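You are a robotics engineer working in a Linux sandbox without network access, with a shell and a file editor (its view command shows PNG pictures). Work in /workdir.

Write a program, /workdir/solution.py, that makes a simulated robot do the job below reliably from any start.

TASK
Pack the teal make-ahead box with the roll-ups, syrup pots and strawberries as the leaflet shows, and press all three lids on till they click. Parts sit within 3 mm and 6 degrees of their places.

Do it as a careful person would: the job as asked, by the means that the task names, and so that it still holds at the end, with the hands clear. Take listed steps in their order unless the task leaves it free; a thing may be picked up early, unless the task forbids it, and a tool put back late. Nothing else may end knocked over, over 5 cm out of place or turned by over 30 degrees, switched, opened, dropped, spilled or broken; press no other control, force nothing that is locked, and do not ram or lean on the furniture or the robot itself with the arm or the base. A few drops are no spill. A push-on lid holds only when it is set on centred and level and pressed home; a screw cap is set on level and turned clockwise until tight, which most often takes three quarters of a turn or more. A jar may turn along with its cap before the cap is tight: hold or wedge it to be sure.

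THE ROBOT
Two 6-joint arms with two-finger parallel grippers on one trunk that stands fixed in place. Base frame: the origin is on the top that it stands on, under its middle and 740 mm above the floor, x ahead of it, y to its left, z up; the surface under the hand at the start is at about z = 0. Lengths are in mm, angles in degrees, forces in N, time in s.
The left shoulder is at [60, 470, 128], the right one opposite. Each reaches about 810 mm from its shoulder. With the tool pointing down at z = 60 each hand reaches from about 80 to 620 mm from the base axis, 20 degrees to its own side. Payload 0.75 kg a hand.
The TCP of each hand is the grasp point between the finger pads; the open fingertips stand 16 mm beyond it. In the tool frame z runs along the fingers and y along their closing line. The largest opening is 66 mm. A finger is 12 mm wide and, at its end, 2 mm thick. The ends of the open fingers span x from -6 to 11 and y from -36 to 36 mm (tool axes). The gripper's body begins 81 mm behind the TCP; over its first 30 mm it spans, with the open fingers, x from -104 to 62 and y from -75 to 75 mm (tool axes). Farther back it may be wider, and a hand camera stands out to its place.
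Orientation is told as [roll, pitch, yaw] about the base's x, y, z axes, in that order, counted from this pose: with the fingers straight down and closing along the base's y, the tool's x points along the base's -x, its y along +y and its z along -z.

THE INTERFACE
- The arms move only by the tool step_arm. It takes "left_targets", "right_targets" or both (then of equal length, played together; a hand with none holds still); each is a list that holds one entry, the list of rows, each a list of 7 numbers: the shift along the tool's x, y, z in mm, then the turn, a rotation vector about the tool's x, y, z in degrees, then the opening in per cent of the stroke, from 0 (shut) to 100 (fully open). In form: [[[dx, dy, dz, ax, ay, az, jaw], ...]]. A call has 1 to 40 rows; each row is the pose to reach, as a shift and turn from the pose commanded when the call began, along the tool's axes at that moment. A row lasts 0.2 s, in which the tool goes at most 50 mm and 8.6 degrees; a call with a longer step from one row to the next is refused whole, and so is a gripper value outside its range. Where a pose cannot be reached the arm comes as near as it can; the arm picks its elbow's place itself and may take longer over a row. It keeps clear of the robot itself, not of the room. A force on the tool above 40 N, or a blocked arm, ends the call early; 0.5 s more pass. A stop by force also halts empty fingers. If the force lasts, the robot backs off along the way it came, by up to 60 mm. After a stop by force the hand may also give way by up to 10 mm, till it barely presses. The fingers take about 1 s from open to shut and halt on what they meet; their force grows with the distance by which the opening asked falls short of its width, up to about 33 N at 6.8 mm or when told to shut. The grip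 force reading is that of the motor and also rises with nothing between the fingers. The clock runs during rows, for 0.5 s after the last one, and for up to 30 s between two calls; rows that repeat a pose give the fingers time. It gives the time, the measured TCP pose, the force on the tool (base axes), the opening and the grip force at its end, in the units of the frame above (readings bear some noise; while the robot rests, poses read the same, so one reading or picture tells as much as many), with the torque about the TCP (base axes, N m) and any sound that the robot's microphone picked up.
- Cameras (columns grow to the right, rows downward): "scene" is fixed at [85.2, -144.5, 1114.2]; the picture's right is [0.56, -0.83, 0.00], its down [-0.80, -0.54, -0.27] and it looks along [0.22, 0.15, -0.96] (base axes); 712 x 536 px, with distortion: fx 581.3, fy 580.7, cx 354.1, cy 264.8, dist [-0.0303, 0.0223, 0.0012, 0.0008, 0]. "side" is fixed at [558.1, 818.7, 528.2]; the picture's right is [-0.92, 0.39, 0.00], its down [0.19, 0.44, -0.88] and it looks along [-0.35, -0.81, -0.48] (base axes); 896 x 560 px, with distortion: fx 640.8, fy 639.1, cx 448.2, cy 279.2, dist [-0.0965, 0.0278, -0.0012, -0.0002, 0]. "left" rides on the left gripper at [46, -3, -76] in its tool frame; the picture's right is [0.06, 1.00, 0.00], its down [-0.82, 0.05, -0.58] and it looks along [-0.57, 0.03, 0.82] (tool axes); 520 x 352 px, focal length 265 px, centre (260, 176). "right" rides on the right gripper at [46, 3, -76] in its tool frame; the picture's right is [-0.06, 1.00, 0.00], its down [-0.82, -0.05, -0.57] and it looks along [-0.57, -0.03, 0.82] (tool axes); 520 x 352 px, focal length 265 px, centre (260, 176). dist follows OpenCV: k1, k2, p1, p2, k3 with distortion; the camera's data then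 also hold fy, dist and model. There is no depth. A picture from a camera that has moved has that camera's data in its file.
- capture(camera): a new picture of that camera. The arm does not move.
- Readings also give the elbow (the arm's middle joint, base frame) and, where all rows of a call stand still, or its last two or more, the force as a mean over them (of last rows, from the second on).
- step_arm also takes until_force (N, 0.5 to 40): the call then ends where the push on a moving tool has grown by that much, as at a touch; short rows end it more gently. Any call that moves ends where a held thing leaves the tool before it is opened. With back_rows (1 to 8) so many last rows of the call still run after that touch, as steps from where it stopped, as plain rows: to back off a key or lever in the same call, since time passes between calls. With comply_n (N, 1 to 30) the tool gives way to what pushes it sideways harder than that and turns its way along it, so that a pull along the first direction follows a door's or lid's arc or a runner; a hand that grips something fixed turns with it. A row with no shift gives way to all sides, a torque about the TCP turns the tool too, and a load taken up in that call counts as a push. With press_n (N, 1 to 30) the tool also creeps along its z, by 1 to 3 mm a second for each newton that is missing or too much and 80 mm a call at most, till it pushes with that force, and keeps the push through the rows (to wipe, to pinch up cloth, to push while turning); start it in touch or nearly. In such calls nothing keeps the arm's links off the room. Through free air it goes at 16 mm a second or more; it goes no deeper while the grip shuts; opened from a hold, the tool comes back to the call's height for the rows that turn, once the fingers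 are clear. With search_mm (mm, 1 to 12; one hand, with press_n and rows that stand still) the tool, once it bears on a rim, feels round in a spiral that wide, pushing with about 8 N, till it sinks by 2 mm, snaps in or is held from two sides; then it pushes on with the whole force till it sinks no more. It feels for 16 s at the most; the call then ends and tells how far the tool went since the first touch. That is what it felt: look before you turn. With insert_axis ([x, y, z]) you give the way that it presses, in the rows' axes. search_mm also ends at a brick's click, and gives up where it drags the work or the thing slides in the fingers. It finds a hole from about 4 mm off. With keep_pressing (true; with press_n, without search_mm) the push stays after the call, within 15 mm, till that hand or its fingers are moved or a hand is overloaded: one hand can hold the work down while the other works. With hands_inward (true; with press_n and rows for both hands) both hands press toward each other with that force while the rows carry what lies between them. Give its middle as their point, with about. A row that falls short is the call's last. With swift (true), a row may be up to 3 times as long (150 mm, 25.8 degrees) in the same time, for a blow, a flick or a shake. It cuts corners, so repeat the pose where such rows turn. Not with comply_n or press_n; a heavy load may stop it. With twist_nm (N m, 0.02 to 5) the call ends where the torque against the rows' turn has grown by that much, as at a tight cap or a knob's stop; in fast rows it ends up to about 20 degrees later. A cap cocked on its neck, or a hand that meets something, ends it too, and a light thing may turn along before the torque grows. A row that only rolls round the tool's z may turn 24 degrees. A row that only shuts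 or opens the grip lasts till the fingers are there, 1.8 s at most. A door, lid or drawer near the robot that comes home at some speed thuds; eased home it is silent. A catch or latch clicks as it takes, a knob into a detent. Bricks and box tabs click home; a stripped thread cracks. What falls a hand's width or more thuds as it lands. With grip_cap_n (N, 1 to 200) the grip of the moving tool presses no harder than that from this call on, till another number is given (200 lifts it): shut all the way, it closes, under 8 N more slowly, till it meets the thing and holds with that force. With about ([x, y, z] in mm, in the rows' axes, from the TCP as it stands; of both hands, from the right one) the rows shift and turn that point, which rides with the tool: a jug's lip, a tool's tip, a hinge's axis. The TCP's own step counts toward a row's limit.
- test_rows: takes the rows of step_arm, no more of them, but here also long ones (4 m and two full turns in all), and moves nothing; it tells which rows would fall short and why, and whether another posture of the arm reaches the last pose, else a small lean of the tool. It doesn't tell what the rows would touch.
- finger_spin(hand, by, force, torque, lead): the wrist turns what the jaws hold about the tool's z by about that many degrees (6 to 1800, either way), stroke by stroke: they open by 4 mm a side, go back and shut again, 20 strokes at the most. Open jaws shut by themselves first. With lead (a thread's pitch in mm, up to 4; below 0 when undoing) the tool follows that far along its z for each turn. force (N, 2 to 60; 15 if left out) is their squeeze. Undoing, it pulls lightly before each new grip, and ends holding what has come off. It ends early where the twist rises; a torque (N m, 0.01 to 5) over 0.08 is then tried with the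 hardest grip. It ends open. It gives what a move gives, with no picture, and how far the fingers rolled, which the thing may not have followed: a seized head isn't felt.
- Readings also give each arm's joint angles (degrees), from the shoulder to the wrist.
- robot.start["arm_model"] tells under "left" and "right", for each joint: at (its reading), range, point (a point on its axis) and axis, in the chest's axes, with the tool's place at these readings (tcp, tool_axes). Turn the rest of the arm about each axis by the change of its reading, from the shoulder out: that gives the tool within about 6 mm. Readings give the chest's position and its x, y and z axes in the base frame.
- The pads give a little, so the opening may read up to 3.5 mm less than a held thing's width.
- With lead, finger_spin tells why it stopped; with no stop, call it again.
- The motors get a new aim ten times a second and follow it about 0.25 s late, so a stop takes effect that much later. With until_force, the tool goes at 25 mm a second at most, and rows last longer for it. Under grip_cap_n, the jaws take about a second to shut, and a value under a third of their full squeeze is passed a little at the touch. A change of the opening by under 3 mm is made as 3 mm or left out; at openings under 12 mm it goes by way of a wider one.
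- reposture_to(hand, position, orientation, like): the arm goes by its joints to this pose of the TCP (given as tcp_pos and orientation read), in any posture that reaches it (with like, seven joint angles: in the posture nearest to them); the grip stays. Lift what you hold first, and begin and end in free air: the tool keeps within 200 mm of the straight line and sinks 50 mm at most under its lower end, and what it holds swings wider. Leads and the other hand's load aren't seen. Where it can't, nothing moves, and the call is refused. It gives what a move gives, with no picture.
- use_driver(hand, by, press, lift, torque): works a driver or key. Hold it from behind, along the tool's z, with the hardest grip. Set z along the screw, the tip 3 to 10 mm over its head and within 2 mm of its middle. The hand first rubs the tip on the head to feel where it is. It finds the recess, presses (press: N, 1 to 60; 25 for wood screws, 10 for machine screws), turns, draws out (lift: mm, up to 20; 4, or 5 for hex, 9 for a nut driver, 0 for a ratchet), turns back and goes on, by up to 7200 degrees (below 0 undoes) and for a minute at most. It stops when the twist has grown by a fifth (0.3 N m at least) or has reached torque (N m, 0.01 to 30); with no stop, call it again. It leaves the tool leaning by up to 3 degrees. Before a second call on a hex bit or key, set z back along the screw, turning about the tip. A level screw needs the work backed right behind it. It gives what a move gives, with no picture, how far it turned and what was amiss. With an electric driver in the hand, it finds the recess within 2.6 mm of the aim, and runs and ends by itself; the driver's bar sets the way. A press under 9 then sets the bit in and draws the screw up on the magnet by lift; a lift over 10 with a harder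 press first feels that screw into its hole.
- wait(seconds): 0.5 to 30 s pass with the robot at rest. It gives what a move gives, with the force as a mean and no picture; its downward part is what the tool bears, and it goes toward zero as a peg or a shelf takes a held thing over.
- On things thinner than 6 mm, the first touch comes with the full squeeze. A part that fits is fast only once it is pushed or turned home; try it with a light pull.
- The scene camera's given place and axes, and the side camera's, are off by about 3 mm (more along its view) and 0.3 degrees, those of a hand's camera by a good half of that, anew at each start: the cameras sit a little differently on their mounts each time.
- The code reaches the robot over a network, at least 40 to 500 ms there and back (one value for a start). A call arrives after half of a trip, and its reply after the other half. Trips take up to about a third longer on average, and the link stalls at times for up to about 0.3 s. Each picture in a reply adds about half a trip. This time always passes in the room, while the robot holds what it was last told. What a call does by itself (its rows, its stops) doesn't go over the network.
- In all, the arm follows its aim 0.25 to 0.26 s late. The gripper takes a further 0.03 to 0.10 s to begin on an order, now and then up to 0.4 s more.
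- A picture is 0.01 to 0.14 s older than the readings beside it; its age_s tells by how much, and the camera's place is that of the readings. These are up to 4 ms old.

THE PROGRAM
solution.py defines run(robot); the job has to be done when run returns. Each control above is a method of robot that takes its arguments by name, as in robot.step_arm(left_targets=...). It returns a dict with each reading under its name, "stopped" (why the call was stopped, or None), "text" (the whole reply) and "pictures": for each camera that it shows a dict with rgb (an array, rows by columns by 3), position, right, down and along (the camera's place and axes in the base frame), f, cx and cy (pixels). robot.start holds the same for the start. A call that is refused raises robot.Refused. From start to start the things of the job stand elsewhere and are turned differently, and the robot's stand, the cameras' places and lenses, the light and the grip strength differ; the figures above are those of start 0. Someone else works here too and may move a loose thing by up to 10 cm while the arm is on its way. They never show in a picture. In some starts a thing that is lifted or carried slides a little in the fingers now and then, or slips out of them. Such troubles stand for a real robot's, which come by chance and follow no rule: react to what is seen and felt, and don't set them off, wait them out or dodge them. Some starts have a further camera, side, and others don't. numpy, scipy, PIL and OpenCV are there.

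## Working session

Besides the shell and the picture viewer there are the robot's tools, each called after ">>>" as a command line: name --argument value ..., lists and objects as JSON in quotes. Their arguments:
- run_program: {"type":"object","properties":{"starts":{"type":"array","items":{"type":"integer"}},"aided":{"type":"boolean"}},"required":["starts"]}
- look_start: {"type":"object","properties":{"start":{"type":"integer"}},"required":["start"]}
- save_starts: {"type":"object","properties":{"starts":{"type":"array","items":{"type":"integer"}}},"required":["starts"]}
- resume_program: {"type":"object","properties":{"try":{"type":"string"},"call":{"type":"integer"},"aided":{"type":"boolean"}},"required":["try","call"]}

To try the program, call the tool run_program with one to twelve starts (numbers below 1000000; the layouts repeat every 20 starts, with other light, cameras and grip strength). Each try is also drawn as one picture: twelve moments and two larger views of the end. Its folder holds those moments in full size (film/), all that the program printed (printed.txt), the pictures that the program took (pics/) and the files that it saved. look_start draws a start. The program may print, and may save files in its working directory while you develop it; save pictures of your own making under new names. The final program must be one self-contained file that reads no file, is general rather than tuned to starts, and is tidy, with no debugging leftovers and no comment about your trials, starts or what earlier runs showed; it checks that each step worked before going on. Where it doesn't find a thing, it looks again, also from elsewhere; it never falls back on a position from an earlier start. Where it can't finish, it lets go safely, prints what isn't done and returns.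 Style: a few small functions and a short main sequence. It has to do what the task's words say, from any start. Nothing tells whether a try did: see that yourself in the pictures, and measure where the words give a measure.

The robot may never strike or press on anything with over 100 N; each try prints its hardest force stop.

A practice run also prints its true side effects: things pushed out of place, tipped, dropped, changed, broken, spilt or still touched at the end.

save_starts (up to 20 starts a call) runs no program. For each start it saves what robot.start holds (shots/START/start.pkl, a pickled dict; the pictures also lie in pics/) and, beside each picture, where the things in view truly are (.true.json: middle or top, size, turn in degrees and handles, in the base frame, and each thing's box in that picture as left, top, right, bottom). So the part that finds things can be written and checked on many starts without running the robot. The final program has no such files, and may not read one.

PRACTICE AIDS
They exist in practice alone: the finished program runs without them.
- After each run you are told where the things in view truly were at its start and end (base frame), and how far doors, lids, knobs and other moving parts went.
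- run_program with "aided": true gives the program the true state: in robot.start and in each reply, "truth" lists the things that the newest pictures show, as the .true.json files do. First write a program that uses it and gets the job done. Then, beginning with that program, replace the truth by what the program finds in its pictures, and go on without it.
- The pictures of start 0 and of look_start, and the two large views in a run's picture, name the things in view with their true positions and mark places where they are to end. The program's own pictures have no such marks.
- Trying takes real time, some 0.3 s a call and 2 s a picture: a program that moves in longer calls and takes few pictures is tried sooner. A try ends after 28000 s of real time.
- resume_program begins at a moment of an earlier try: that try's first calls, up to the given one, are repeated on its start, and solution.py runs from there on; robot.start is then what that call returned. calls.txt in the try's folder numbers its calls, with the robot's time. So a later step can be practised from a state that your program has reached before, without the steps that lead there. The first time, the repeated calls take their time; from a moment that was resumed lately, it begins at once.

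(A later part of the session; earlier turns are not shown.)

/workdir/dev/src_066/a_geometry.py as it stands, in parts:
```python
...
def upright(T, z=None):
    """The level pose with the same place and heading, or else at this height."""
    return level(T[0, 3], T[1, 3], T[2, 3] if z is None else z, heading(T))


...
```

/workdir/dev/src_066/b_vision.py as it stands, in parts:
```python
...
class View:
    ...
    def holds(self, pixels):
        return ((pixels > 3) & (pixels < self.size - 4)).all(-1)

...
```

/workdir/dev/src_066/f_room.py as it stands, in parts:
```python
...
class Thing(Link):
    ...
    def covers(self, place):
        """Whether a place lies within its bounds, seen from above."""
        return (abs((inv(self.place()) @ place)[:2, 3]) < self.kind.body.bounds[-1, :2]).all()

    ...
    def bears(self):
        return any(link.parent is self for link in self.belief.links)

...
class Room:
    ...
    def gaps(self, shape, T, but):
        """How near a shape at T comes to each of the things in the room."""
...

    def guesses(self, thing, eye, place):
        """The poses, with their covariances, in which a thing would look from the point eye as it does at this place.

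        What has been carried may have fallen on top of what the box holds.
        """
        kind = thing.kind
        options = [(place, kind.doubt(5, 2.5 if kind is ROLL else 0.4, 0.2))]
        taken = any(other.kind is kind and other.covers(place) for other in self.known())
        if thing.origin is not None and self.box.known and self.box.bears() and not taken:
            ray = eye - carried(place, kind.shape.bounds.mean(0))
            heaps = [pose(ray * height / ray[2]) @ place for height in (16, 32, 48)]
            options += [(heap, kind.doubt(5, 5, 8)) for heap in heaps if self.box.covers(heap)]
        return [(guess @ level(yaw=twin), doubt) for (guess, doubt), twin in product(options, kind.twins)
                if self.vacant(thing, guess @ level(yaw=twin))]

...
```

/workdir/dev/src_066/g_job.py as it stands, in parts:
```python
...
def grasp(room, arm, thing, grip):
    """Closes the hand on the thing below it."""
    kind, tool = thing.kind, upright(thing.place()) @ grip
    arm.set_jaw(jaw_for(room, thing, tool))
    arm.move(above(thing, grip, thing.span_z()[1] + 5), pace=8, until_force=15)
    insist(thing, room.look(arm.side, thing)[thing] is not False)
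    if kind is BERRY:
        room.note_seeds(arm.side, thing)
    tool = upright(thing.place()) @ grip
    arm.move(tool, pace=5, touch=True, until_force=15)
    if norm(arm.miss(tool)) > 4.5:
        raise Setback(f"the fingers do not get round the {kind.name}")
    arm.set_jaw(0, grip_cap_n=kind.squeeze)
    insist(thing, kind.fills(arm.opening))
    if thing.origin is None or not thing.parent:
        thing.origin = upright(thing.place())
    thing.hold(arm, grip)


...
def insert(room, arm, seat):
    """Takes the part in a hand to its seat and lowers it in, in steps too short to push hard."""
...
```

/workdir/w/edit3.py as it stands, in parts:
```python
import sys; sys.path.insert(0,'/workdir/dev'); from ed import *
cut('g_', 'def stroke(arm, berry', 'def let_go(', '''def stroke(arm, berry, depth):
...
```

View /workdir/runs/066_start241/film.png

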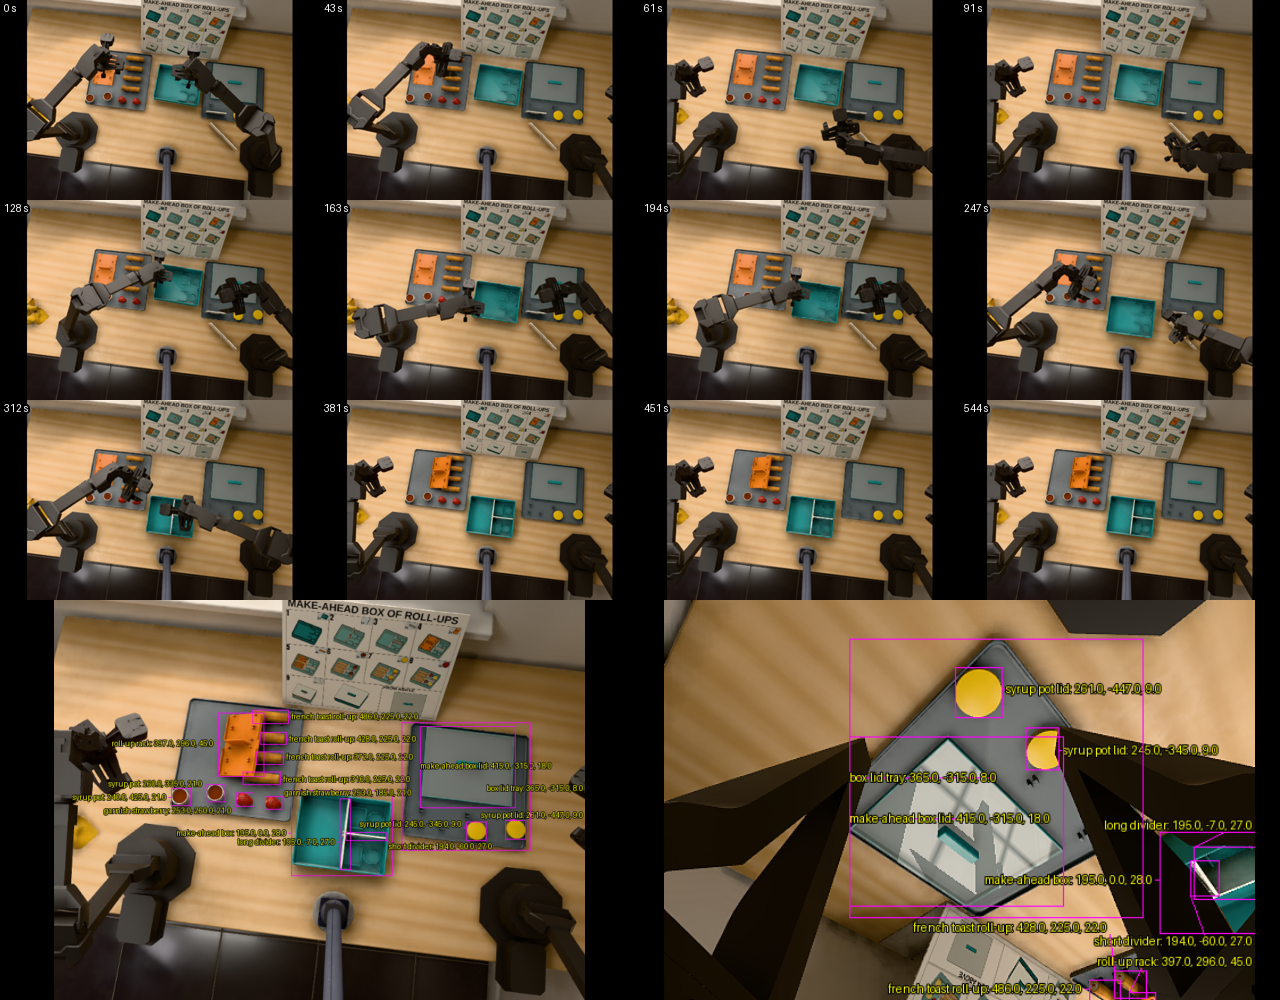

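```bash
cd /workdir && sed -n '197,262p' runs/066_start241/calls.txt | awk '{printf "%s:%s:%s ", $1, $2, substr($4,1,4)}'; echo; ls runs/066_start241/pics | grep png | tail -45 | tr '\n' ' '; echo; ls runs/066_start238/pics | grep png | tail -75 | tr '\n' ' '; python3 - <<'EOF'
import glob, cv2, numpy as np
P = sorted(glob.glob('runs/066_start241/pics/*.png')); P = [p for p in P if int(p.split('/')[-1][:3]) >= 194][:12]
ims = [cv2.putText(cv2.resize(cv2.imread(p), (400, 270)), p.split('/')[-1], (5, 20), 0, .6, (0, 255, 255), 2) for p in P]
cv2.imwrite('w/s.png', np.vstack([np.hstack(ims[i:i+4]) for i in (0, 4, 8)]))
P = sorted(glob.glob('runs/066_start238/pics/*.png'))[-66:-10]
ims = [cv2.putText(cv2.resize(cv2.imread(p), (240, 162), interpolation=cv2.INTER_AREA), p.split('/')[-1][:5], (5, 16), 0, .5, (0, 255, 255), 2) for p in P]
cv2.imwrite('w/s2.png', np.vstack([np.hstack(ims[i:i+8]) for i in range(0, 56, 8)]))
EOF
```

```text
197:358.8:step 198:359.0:capt 199:361.8:step 200:364.4:step 201:367.5:step 202:367.7:capt 203:372.0:step 204:372.2:capt 205:377.1:step 206:381.2:step 207:381.4:capt 208:386.3:step 209:386.5:capt 210:393.0:step 211:393.2:capt 212:396.1:step 213:396.2:capt 214:400.3:step 215:400.5:capt 216:403.3:step 217:403.5:capt 218:407.6:step 219:407.7:capt 220:414.0:step 221:415.9:step 222:416.1:capt 223:421.1:step 224:421.3:capt 225:425.4:step 226:425.6:capt 227:431.4:step 228:431.6:capt 229:437.6:step 230:437.8:capt 231:445.9:step 232:446.0:capt 233:451.5:step 234:456.8:step 235:456.9:capt 236:464.0:step 237:468.5:step 238:468.7:capt 239:474.0:step 240:474.2:capt 241:479.8:step 242:483.4:step 243:483.7:capt 244:488.7:step 245:488.9:capt 246:493.0:step 247:493.2:capt 248:499.2:step 249:499.4:capt 250:504.4:step 251:504.6:capt 252:509.9:step 253:510.1:capt 254:517.4:step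 255:517.6:capt 256:523.5:step 257:523.7:capt 258:530.8:step 259:535.3:step 260:535.5:capt 261:537.9:step 262:544.2:step 
176_left.png 180_right.png 182_right.png 185_right.png 189_right.png 193_right.png 194_left.png 197_right.png 198_left.png 201_right.png 202_left.png 213_right.png 215_right.png 216_left.png 219_left.png 222_left.png 225_left.png 229_left.png 234_left.png 236_left.png 239_scene.png 241_left.png 243_right.png 245_left.png 247_right.png 250_left.png 252_right.png 255_left.png 257_left.png 260_left.png 262_left.png 264_left.png 266_left.png 270_right.png 273_left.png 275_left.png 279_right.png 281_right.png 283_right.png 285_right.png 287_right.png 290_right.png 292_left.png 294_right.png 297_right.png 
569_left.png 579_left.png 581_left.png 582_right.png 585_left.png 587_left.png 590_left.png 594_left.png 598_left.png 599_right.png 602_left.png 603_right.png 606_left.png 607_right.png 613_left.png 615_left.png 617_left.png 618_right.png 621_left.png 623_left.png 626_left.png 631_left.png 634_left.png 635_right.png 638_left.png 639_right.png 642_left.png 643_right.png 650_left.png 652_left.png 654_left.png 655_right.png 658_left.png 662_left.png 663_right.png 671_left.png 674_left.png 676_left.png 677_right.png 680_left.png 684_left.png 685_right.png 692_left.png 695_right.png 697_right.png 698_left.png 701_right.png 706_right.png 707_left.png 712_right.png 715_left.png 717_left.png 718_right.png 721_left.png 724_right.png 727_left.png 729_left.png 732_left.png 734_left.png 735_right.png 739_right.png 741_right.png 744_right.png 748_right.png 751_right.png 752_left.png 754_right.png 755_left.png 758_right.png 759_left.png 762_right.png 763_left.png 770_left.png 772_left.png 773_right.png 
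```

View /workdir/w/s.png

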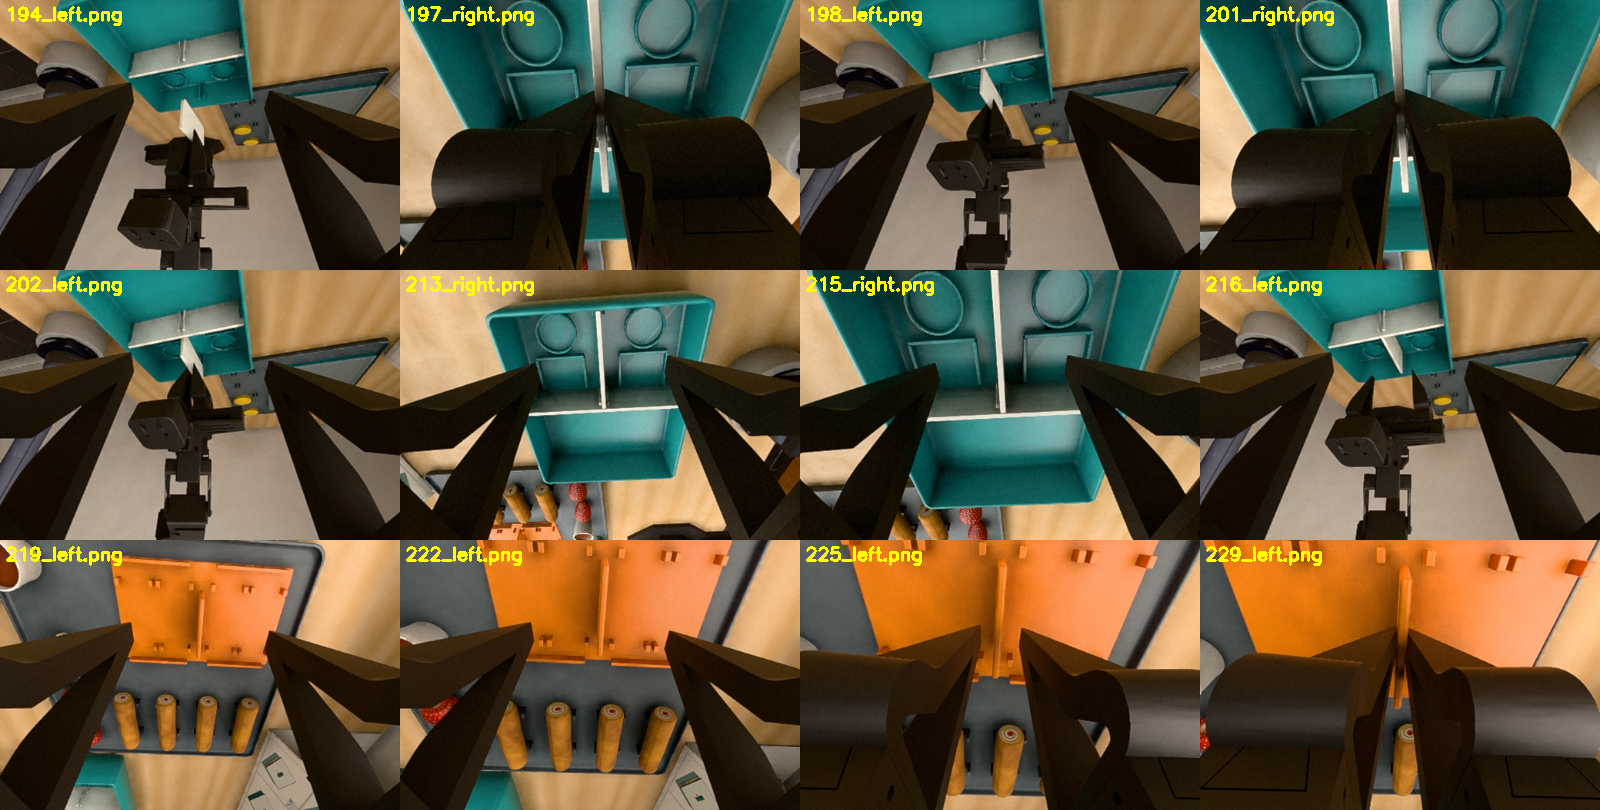

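View /workdir/w/s2.png

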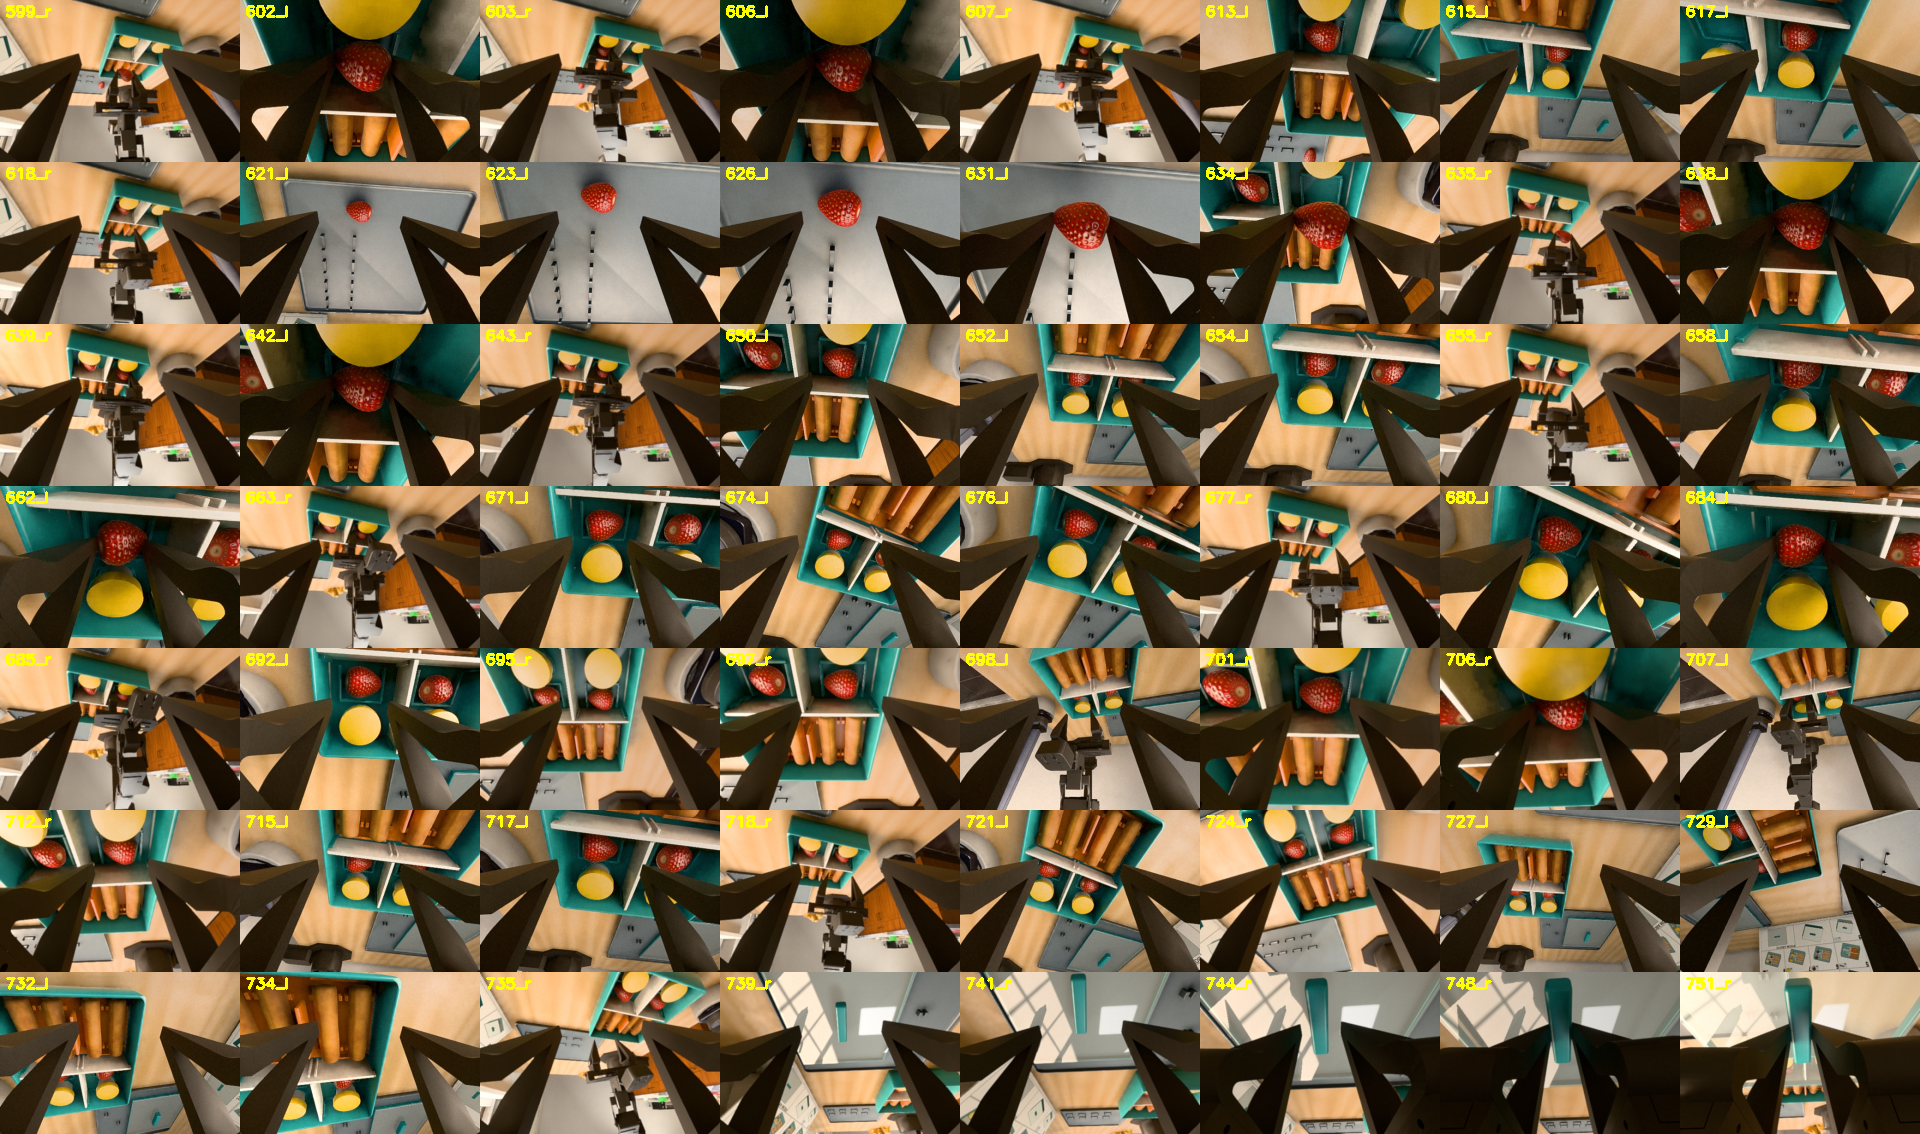

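```bash
cd /workdir && grep -n "def gap" -A8 dev/src/*.py | head -14; grep -n "def upright" -A5 dev/src/a_geometry.py; cat > w/edit4.py <<'EOF'
import sys; sys.path.insert(0,'/workdir/dev'); from ed import *
sub('f_', '''    def guesses(self, thing, eye, place):''', '''    def cluttered(self, thing, place):
        """Whether a thing that falls here may land on top of something."""
        boxed = self.box.known and self.box.bears() and self.box.covers(place)
        return boxed or self.gaps(thing.kind.shape, upright(place, 14 - thing.kind.bottom), thing).min() < 0

    def guesses(self, thing, eye, place):''')
sub('f_', "What has been carried may have fallen on top of what the box holds.", "What has been carried may have fallen on top of other things.")
sub('f_', "if thing.origin is not None and self.box.known and self.box.bears() and not taken:", "if thing.origin is not None and thing is not self.box and not taken:")
sub('f_', "for heap in heaps if self.box.covers(heap)]", "for heap in heaps if self.cluttered(thing, heap)]")
sub('g_', "    if thing.origin is None or not thing.parent:", "    if thing.origin is None or not (thing.parent or thing.perched):")
EOF
python3 w/edit4.py && dev/mk.sh
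```

```text
dev/src/a_geometry.py:168:    def gap(self, points):
dev/src/a_geometry.py-169-        """About how far the nearest of these points is from the shape, up to 15; negative inside."""
dev/src/a_geometry.py-170-        low, high = self.bounds[0] - 15, self.bounds[-1] + 15
dev/src/a_geometry.py-171-        points = points[((points > low) & (points < high)).all(1)]
dev/src/a_geometry.py-172-        return min((points @ planes[:, :3].T + planes[:, 3]).max(1).min(initial=15) for planes in self.planes)
--
dev/src/f_room.py:245:    def gaps(self, shape, T, but):
dev/src/f_room.py-246-        """How near a shape at T comes to each of the things in the room."""
dev/src/f_room.py-247-        gaps = [15]
dev/src/f_room.py-248-        for thing in self.known(but):
dev/src/f_room.py-249-            body, there = thing.kind.body, inv(thing.place()) @ T
dev/src/f_room.py-250-            if but not in thing.ancestors():
dev/src/f_room.py-251-                gaps.append(min(body.gap(carried(there, shape.points)), shape.gap(carried(inv(there), body.points))))
dev/src/f_room.py-252-        return np.array(gaps)
63:def upright(T, z=None):
64-    """The level pose with the same place and heading, or else at this height."""
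65-    return level(T[0, 3], T[1, 3], T[2, 3] if z is None else z, heading(T))
66-
67-
68-def apart(A, B):
```

>>> run_program --starts '[238,241]' --aided true

```text
start 238: the program ran to its end; ended at 973 s after 617 calls; force stops 0; side effects: none; picture: runs/067_start238/film.png
truly, at the start (base frame, mm): make-ahead box middle [339.0, 92.0, 28.0], turned 7.0 degrees; long divider middle [162.0, -201.0, 23.0], turned -113.0 degrees; short divider middle [243.0, -125.0, 27.0], turned -90.0 degrees; roll-up rack middle [410.0, 480.0, 24.0], turned -90.0 degrees; french toast roll-up middle [484.0, 325.0, 22.0], turned -90.0 degrees; french toast roll-up middle [428.0, 325.0, 22.0], turned -90.0 degrees; french toast roll-up middle [372.0, 325.0, 22.0], turned -90.0 degrees; french toast roll-up middle [316.0, 325.0, 22.0], turned -90.0 degrees; syrup pot middle [260.0, 510.0, 21.0], turned -90.0 degrees; garnish strawberry middle [253.0, 360.0, 21.0], turned -90.0 degrees; syrup pot middle [260.0, 435.0, 21.0], turned -90.0 degrees; garnish strawberry middle [253.0, 285.0, 21.0], turned -90.0 degrees; syrup pot lid middle [245.0, -245.0, 9.0], turned -90.0 degrees; syrup pot lid middle [255.0, -325.0, 9.0], turned -90.0 degrees; make-ahead box lid middle [415.0, -215.0, 18.0], turned -90.0 degrees; box lid tray middle [365.0, -215.0, 8.0], turned -90.0 degrees
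truly, at the end (base frame, mm): make-ahead box middle [198.0, 78.0, 28.0], turned -90.0 degrees; long divider middle [197.0, 70.0, 27.0], turned 0.0 degrees; short divider middle [197.0, 18.0, 27.0], turned -90.0 degrees; roll-up rack middle [198.0, 132.0, 24.0], turned -90.0 degrees; french toast roll-up middle [222.0, 133.0, 21.0], turned -90.0 degrees; french toast roll-up middle [171.0, 133.0, 21.0], turned -90.0 degrees; french toast roll-up middle [261.0, 134.0, 21.0], turned -90.0 degrees; french toast roll-up middle [133.0, 133.0, 21.0], turned -90.0 degrees; syrup pot middle [151.0, -4.0, 21.0], turned -179.0 degrees; garnish strawberry middle [152.0, 44.0, 20.0], turned 0.0 degrees; syrup pot middle [245.0, -4.0, 21.0], turned -134.0 degrees; garnish strawberry middle [245.0, 44.0, 20.0], turned 2.0 degrees; syrup pot lid middle [245.0, -4.0, 35.0], turned -75.0 degrees; syrup pot lid middle [151.0, -4.0, 35.0], turned -45.0 degrees; make-ahead box lid middle [198.0, 78.0, 63.0], turned -90.0 degrees; roll-up tray middle [365.0, 395.0, 9.0], turned -90.0 degrees
The box is packed and its three lids have clicked.

start 241: the program ran to its end; ended at 1226 s after 697 calls; force stops 0; side effects: none; picture: runs/067_start241/film.png
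truly, at the start (base frame, mm): make-ahead box middle [362.0, -19.0, 28.0], turned -93.0 degrees; long divider middle [130.0, -268.0, 23.0], turned -130.0 degrees; short divider middle [243.0, -225.0, 27.0], turned -90.0 degrees; roll-up rack middle [410.0, 380.0, 24.0], turned -90.0 degrees; french toast roll-up middle [484.0, 225.0, 22.0], turned -90.0 degrees; french toast roll-up middle [428.0, 225.0, 22.0], turned -90.0 degrees; french toast roll-up middle [372.0, 225.0, 22.0], turned -90.0 degrees; french toast roll-up middle [316.0, 225.0, 22.0], turned -90.0 degrees; syrup pot middle [240.0, 425.0, 21.0], turned 82.0 degrees; garnish strawberry middle [253.0, 260.0, 21.0], turned -90.0 degrees; syrup pot middle [260.0, 335.0, 21.0], turned -90.0 degrees; garnish strawberry middle [253.0, 185.0, 21.0], turned -90.0 degrees; syrup pot lid middle [245.0, -345.0, 9.0], turned -90.0 degrees; syrup pot lid middle [261.0, -447.0, 9.0], turned 12.0 degrees; make-ahead box lid middle [415.0, -315.0, 18.0], turned -90.0 degrees; roll-up tray middle [365.0, 295.0, 9.0], turned -90.0 degrees
truly, at the end (base frame, mm): make-ahead box middle [195.0, 2.0, 28.0], turned -90.0 degrees; long divider middle [194.0, -7.0, 27.0], turned -180.0 degrees; short divider middle [194.0, -58.0, 27.0], turned -90.0 degrees; roll-up rack middle [195.0, 57.0, 24.0], turned -90.0 degrees; french toast roll-up middle [220.0, 57.0, 21.0], turned -89.0 degrees; french toast roll-up middle [170.0, 56.0, 21.0], turned -90.0 degrees; french toast roll-up middle [258.0, 58.0, 21.0], turned -89.0 degrees; french toast roll-up middle [131.0, 56.0, 21.0], turned -89.0 degrees; syrup pot middle [148.0, -81.0, 21.0], turned 23.0 degrees; garnish strawberry middle [149.0, -35.0, 20.0], turned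 1.0 degrees; syrup pot middle [242.0, -80.0, 21.0], turned -44.0 degrees; garnish strawberry middle [241.0, -33.0, 20.0], turned 0.0 degrees; syrup pot lid middle [242.0, -80.0, 35.0], turned -30.0 degrees; syrup pot lid middle [148.0, -81.0, 35.0], turned 163.0 degrees; make-ahead box lid middle [195.0, 2.0, 63.0], turned -90.0 degrees; box lid tray middle [365.0, -314.0, 8.0], turned -90.0 degrees
Setback: the roll-up has tipped in the fingers
Setback: the roll-up is not where it was
Setback: the roll-up is not where it was
Setback: the roll-up is not where it was
Setback: the pot lid is not where it was
Setback: the pot lid is not where it was
The box is packed and its three lids have clicked.
```

```bash
cd /workdir; grep -n "SOUGHT\|PRINT" runs/067_start241/trace.txt | head -60; cat runs/067_start241/printed.txt | head -30; diff -r dev/src dev/src_066
```

```text
6:LOOK 1 #7 scene 18.7s: SOUGHT tray (369.3 293.1 0.0 | 89.9 tilt 0.0); SOUGHT tray (368.8 -317.2 0.0 | -90.2 tilt 0.0); SOUGHT box (369.4 -23.1 0.0 | -93.3 tilt 0.0); SOUGHT box lid (419.4 -317.8 4.3 | 89.9 tilt 0.0); SOUGHT rack (417.8 381.6 4.3 | 90.2 tilt 0.0); SOUGHT roll-up (492.1 224.8 20.1 | 90.5 tilt 0.0); SOUGHT roll-up (322.9 225.2 20.1 | 90.3 tilt 0.0); SOUGHT roll-up (379.4 225.0 20.1 | 90.3 tilt 0.0); SOUGHT roll-up (436.3 225.7 20.1 | 90.5 tilt 0.0); SOUGHT pot lid (264.8 -448.7 4.3 | 0.0 tilt 0.0); SOUGHT pot lid (249.7 -348.1 4.3 | -0.0 tilt 0.0); SOUGHT strawberry (257.3 183.1 5.8 | -94.0 tilt 0.0); SOUGHT strawberry (257.1 257.7 5.8 | -93.2 tilt 0.0); SOUGHT long divider (133.7 -269.2 0.0 | 49.9 tilt 0.0); SOUGHT short divider (247.1 -225.8 4.3 | 90.1 tilt 0.0); SOUGHT syrup pot (264.8 333.5 4.3 | 0.0 tilt 0.0); SOUGHT syrup pot (244.7 421.6 4.3 | -0.0 tilt 0.0)
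312:PRINT Setback: the roll-up has tipped in the fingers
319:PRINT Setback: the roll-up is not where it was
323:LOOK 95 #260 left 2.0s: SOUGHT roll-up (374.1 192.5 20.8 | 89.4 tilt 0.0)
325:LOOK 96 #262 left 1.8s: SOUGHT roll-up (373.9 192.2 21.2 | 89.3 tilt 0.0)
338:PRINT Setback: the roll-up is not where it was
345:LOOK 100 #276 left 1.9s: SOUGHT roll-up (373.9 192.5 20.7 | 89.8 tilt 0.0)
347:LOOK 101 #278 left 1.8s: SOUGHT roll-up (373.9 192.5 21.2 | 89.7 tilt 0.0)
360:PRINT Setback: the roll-up is not where it was
367:LOOK 105 #292 left 1.9s: SOUGHT roll-up (374.1 192.5 20.6 | 90.1 tilt 0.0)
369:LOOK 106 #294 left 1.8s: SOUGHT roll-up (374.5 192.6 21.0 | 90.1 tilt 0.0)
650:PRINT Setback: the pot lid is not where it was
658:LOOK 191 #520 right 0.2s: SOUGHT pot lid (263.5 -448.3 4.3 | 0.0 tilt 0.0)
660:LOOK 192 #522 right 0.2s: SOUGHT pot lid (263.5 -448.4 4.4 | 0.0 tilt 0.0)
673:PRINT Setback: the pot lid is not where it was
681:LOOK 196 #537 right 0.2s: SOUGHT pot lid (262.8 -447.7 4.3 | 0.0 tilt 0.0)
683:LOOK 197 #539 right 0.2s: SOUGHT pot lid (262.4 -447.9 4.4 | -0.0 tilt 0.0)
881:PRINT The box is packed and its three lids have clicked.
Setback: the roll-up has tipped in the fingers
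Setback: the roll-up is not where it was
Setback: the roll-up is not where it was
Setback: the roll-up is not where it was
Setback: the pot lid is not where it was
Setback: the pot lid is not where it was
The box is packed and its three lids have clicked.
diff -r dev/src/f_room.py dev/src_066/f_room.py
269,273d268
<     def cluttered(self, thing, place):
<         """Whether a thing that falls here may land on top of something."""
<         boxed = self.box.known and self.box.bears() and self.box.covers(place)
<         return boxed or self.gaps(thing.kind.shape, upright(place, 14 - thing.kind.bottom), thing).min() < 0
< 
277c272
<         What has been carried may have fallen on top of other things.
---
>         What has been carried may have fallen on top of what the box holds.
282c277
<         if thing.origin is not None and thing is not self.box and not taken:
---
>         if thing.origin is not None and self.box.known and self.box.bears() and not taken:
285c280
<             options += [(heap, kind.doubt(5, 5, 8)) for heap in heaps if self.cluttered(thing, heap)]
---
>             options += [(heap, kind.doubt(5, 5, 8)) for heap in heaps if self.box.covers(heap)]
diff -r dev/src/g_job.py dev/src_066/g_job.py
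331c331
<     if thing.origin is None or not (thing.parent or thing.perched):
---
>     if thing.origin is None or not thing.parent:
```

```bash
cd /workdir; sed -n 290,385p runs/067_start241/trace.txt | cut -c1-260
```

```text
LOOK 89 #239 left 0.3s: roll-up <0.94/0.94/1 0.96/0.96/0>
CHECK roll-up False offset [178.95   2.1    0.34] tries 0 rel [ 169.1 -114.5    2.1   -0.     0.1   -0.3]
-- grasp roll-up left
  #240 t=407 l (351.1 233.4 95.0 | 90.1 tilt 17.2) o40.5 F[-1.1, 1.2, -0.7] g0.1   
  #241 t=410 l (360.1 235.5 53.7 | 90.1 tilt 16.6) o40.5 F[-0.3, 0.2, 0.8] g0.1 {'until_force': 15}   miss [-2.1  0.9 -2. ]
LOOK 90 #242 left 0.2s: roll-up ?? <0.45/0.43/2 0.51/0.49/1 0.54/0.55/4>
  #243 t=412 l (369.1 220.5 31.6 | 90.3 tilt 17.1) o40.5 F[-1.5, 1.0, -0.9] g0.1 {'until_force': 15}   miss [-0.1 -1.2 -1.4]
  #244 t=414 l (370.9 218.8 31.6 | 90.2 tilt 17.3) o22.0 F[-0.3, 1.3, -0.6] g4.2 {'grip_cap_n': 1.5}  
  #245 t=416 l (371.1 218.2 54.9 | 90.5 tilt 17.7) o21.8 F[1.0, -0.1, -2.7] g3.9    miss [ 0.2 -0.5 -1.7]
LOOK 91 #246 left 0.2s: roll-up ?? <0.48/0.48/1 0.48/0.48/1 0.48/0.48/0>
-- insert roll-up left
-- carry roll-up left
  #247 t=419 l (371.6 217.8 121.2 | 90.5 tilt 17.7) o21.8 F[1.2, 0.4, -2.0] g3.4    miss [ 0.3 -0.6 -0.6]
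  #248 t=423 l (259.2 47.6 119.3 | 90.5 tilt 17.4) o21.8 F[-1.1, 2.9, -1.7] g3.7    miss [ 2.4 -1.  -2.1]
LOOK 92 #249 left 0.4s: box NO <0.33/0.33/0 0.34/0.34/0>; rack <0.78/0.87/0 0.78/0.87/0>; roll-up NO <0.24/0.24/0 0.23/0.23/0 0.23/0.23/0>
LOOK 93 #250 right 0.8s: box <0.92/0.83/1 0.93/0.83/0>; rack <0.53/0.52/0 0.56/0.53/0>; roll-up ?? <0.46/0.46/1>; syrup pot ?? <0.35/0.34/0>; roll-up ?? <0.48/0.45/1 0.48/0.46/0 0.48/0.45/0>
  #251 t=431 l (369.7 218.8 55.6 | 90.1 tilt 17.2) o21.8 F[-0.6, -0.2, 1.1] g3.2    miss [-0.   0.  -0.6]
  #252 t=433 l (369.8 219.1 31.2 | 90.1 tilt 17.4) o21.8 F[0.0, -0.2, 2.5] g3.3    miss [ 0.1  0.4 -0. ]
-- let_go roll-up left
  #253 t=434 l (368.8 219.9 29.7 | 90.2 tilt 16.9) o41.8 F[1.3, -1.0, 1.0] g0.1   
  #254 t=436 l (363.6 220.5 41.2 | 90.5 tilt 16.8) o41.8 F[0.4, -0.6, -2.1] g0.1    miss [-1.3  0.6 -1. ]
  #255 t=439 l (346.9 219.9 95.9 | 90.6 tilt 16.8) o41.8 F[0.8, 0.0, -2.0] g0.0    miss [-0.4 -0.6  0.5]
PRINT Setback: the roll-up has tipped in the fingers

-- recover
  #256 t=441 l (326.9 222.3 162.4 | 90.8 tilt 17.0) o41.8 F[0.9, -0.4, -0.7] g0.1   
-- approach roll-up left
  #257 t=443 l (337.7 255.9 136.0 | 90.5 tilt 17.1) o65.8 F[0.6, -1.9, 1.0] g0.1    miss [ 1.1 -1.8  0.4]
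LOOK 94 #258 left 0.4s: roll-up ?? <0.46/0.45/1 0.45/0.44/0 0.45/0.44/0>
PRINT Setback: the roll-up is not where it was

-- recover
  #259 t=447 l (288.2 292.9 218.3 | 141.7 tilt 6.7) o65.8 F[1.1, -0.5, -1.1] g0.0    miss [-2.   0.5  0.5]
LOOK 95 #260 left 2.0s: SOUGHT roll-up (374.1 192.5 20.8 | 89.4 tilt 0.0)
  #261 t=452 l (268.5 198.6 228.7 | 178.7 tilt 7.3) o65.8 F[-1.3, 0.8, -1.4] g0.0    miss [-0.8  1.1  0. ]
LOOK 96 #262 left 1.8s: SOUGHT roll-up (373.9 192.2 21.2 | 89.3 tilt 0.0)
-- approach roll-up left
  #263 t=459 l (340.5 225.0 132.7 | 89.2 tilt 16.9) o65.8 F[0.3, -0.2, 1.1] g0.2    miss [ 0.8  0.4 -1.6]
LOOK 97 #264 left 0.4s: roll-up <0.90/0.90/1 0.90/0.90/0>
  #265 t=461 l (350.5 201.7 93.6 | 89.2 tilt 17.1) o65.8 F[-1.3, 1.9, -0.1] g0.0    miss [-0.7 -0.9 -1.8]
LOOK 98 #266 left 0.2s: roll-up <0.91/0.91/1 0.90/0.90/0>
CHECK roll-up False offset [149.     1.18   1.09] tries 1 rel [ 136.9 -115.4    1.2   -0.    -0.    -1.1] TRUE in box (-193.0 179.0 22.0 | -1.0 tilt 0.0) 13
-- grasp roll-up left
  #267 t=464 l (351.8 199.8 93.5 | 89.2 tilt 17.4) o40.7 F[-1.6, 2.3, 0.2] g0.0   
  #268 t=467 l (362.6 202.2 56.3 | 89.3 tilt 17.1) o40.7 F[0.8, -0.3, 0.8] g0.1 {'until_force': 15}   miss [-0.9 -0.4  1.6]
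LOOK 99 #269 left 0.2s: roll-up <0.85/0.85/0 0.84/0.85/0>
  #270 t=470 l (370.9 190.6 33.3 | 89.7 tilt 17.1) o40.7 F[-2.5, 1.7, 0.7] g0.1 {'until_force': 15}   miss [0.7 0.9 0.7]
  #271 t=476 l (369.2 188.1 32.2 | 89.7 tilt 16.9) o31.7 F[-2.7, 2.1, 1.6] g1.1 {'grip_cap_n': 1.5}  
PRINT Setback: the roll-up is not where it was

-- recover
  #272 t=477 l (368.8 188.0 32.0 | 89.8 tilt 16.6) o41.1 F[-0.8, 0.3, -0.3] g0.0   
  #273 t=479 l (366.1 189.3 46.1 | 90.0 tilt 16.5) o41.1 F[0.1, -0.2, -2.5] g0.1    miss [1.  1.2 1.6]
  #274 t=481 l (345.2 189.9 113.4 | 90.0 tilt 16.6) o41.1 F[0.3, -0.2, -1.7] g0.0   
  #275 t=484 l (295.5 263.2 219.6 | 138.4 tilt 7.0) o66.0 F[0.6, 0.2, -1.7] g0.2    miss [-0.9 -0.7  1.7]
LOOK 100 #276 left 1.9s: SOUGHT roll-up (373.9 192.5 20.7 | 89.8 tilt 0.0)
  #277 t=489 l (270.9 198.0 227.9 | 178.8 tilt 7.0) o66.0 F[-0.8, 1.7, -1.7] g0.1    miss [ 1.9  0.5 -0.6]
LOOK 101 #278 left 1.8s: SOUGHT roll-up (373.9 192.5 21.2 | 89.7 tilt 0.0)
-- approach roll-up left
  #279 t=497 l (341.8 234.5 134.2 | 89.6 tilt 16.9) o66.0 F[0.2, -0.9, 0.9] g0.1    miss [ 1.8  0.9 -0.2]
LOOK 102 #280 left 0.4s: roll-up <0.90/0.90/0 0.89/0.89/0>
  #281 t=499 l (353.0 209.7 95.5 | 89.9 tilt 17.1) o66.0 F[-1.3, 1.0, -0.2] g0.0    miss [ 1.4 -2.   0.2]
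LOOK 103 #282 left 0.3s: roll-up <0.88/0.88/0 0.89/0.89/0>
CHECK roll-up False offset [149.02   0.96   0.7 ] tries 1 rel [ 136.8 -115.6    1.     0.     0.    -0.7] TRUE in box (-192.0 179.0 22.0 | 0.0 tilt 0.0) 13
-- grasp roll-up left
  #283 t=502 l (353.8 209.0 95.0 | 89.9 tilt 17.1) o42.0 F[-0.7, 1.5, 0.1] g0.2   
  #284 t=504 l (362.9 212.5 54.5 | 90.1 tilt 17.1) o42.0 F[-0.8, 0.0, 1.2] g0.1 {'until_force': 15}   miss [-1.   0.8 -0. ]
LOOK 104 #285 left 0.2s: roll-up <0.83/0.83/1 0.83/0.84/0>
  #286 t=507 l (369.5 199.3 33.1 | 89.8 tilt 16.7) o42.0 F[-1.4, 1.3, 0.9] g0.1 {'until_force': 15}   miss [-0.7  0.5 -0.8]
  #287 t=513 l (368.4 197.1 33.0 | 89.9 tilt 16.9) o29.5 F[-2.3, 2.1, 0.9] g0.7 {'grip_cap_n': 1.5}  
PRINT Setback: the roll-up is not where it was

-- recover
  #288 t=514 l (369.2 196.7 33.1 | 89.9 tilt 17.2) o38.5 F[0.8, 0.5, 0.3] g0.1   
  #289 t=516 l (365.1 196.9 45.3 | 90.1 tilt 17.1) o38.5 F[0.4, -1.0, -2.1] g0.2    miss [-0.2  0.2 -0.2]
  #290 t=518 l (343.1 198.8 110.4 | 90.1 tilt 17.2) o38.5 F[0.5, -0.9, -1.7] g0.1   
  #291 t=521 l (295.9 263.6 218.0 | 138.5 tilt 6.9) o66.0 F[1.4, 0.3, -1.3] g0.0    miss [-0.4 -0.5  0.2]
LOOK 105 #292 left 1.9s: SOUGHT roll-up (374.1 192.5 20.6 | 90.1 tilt 0.0)
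  #293 t=526 l (268.9 197.6 230.3 | 178.3 tilt 7.3) o66.0 F[-1.6, 1.8, -1.2] g0.1    miss [-0.3  0.1  1.9]
LOOK 106 #294 left 1.8s: SOUGHT roll-up (374.5 192.6 21.0 | 90.1 tilt 0.0)
-- approach roll-up left
  #295 t=533 l (342.0 215.9 131.9 | 89.9 tilt 16.9) o66.0 F[0.2, -0.2, 1.0] g0.0    miss [ 1.7  0.3 -2.2]
LOOK 107 #296 left 0.4s: roll-up <0.89/0.89/0 0.89/0.89/0>
  #297 t=535 l (352.9 194.0 95.2 | 90.3 tilt 17.1) o66.0 F[-1.1, 2.4, 0.5] g0.0    miss [ 1.   0.4 -0.1]
LOOK 108 #298 left 0.2s: strawberry ?? <0.49/0.49/0>; roll-up <0.87/0.87/0 0.87/0.87/0>
CHECK roll-up False offset [148.88   1.17   0.4 ] tries 1 rel [ 136.6 -116.     1.2    0.     0.    -0.4] TRUE in box (-192.0 181.0 22.0 | 0.0 tilt 0.0) 13
-- grasp roll-up left
  #299 t=538 l (353.9 191.2 95.2 | 90.3 tilt 17.4) o42.0 F[-0.8, 0.4, 0.5] g0.1   
  #300 t=541 l (363.8 193.8 55.8 | 90.4 tilt 17.0) o42.0 F[0.8, -0.2, 0.4] g0.1 {'until_force': 15}   miss [-0.4  0.3  1.1]
LOOK 109 #301 left 0.2s: roll-up <0.84/0.84/0 0.84/0.84/0>
  #302 t=544 l (370.9 180.8 35.0 | 90.3 tilt 16.9) o42.0 F[-1.6, 0.9, 0.4] g0.1 {'until_force': 15}   miss [0.3 0.3 1.1]
  #303 t=546 l (372.2 179.8 35.4 | 90.3 tilt 17.3) o23.5 F[0.2, 0.0, 0.6] g1.2 {'grip_cap_n': 1.5}  
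  #304 t=548 l (371.0 179.3 60.4 | 90.3 tilt 17.0) o23.5 F[-0.5, -0.6, -2.4] g1.8    miss [-1.1 -0.4  0.1]
LOOK 110 #305 left 0.2s: roll-up <0.61/0.61/2 0.62/0.62/1>
-- insert roll-up left
-- carry roll-up left
```

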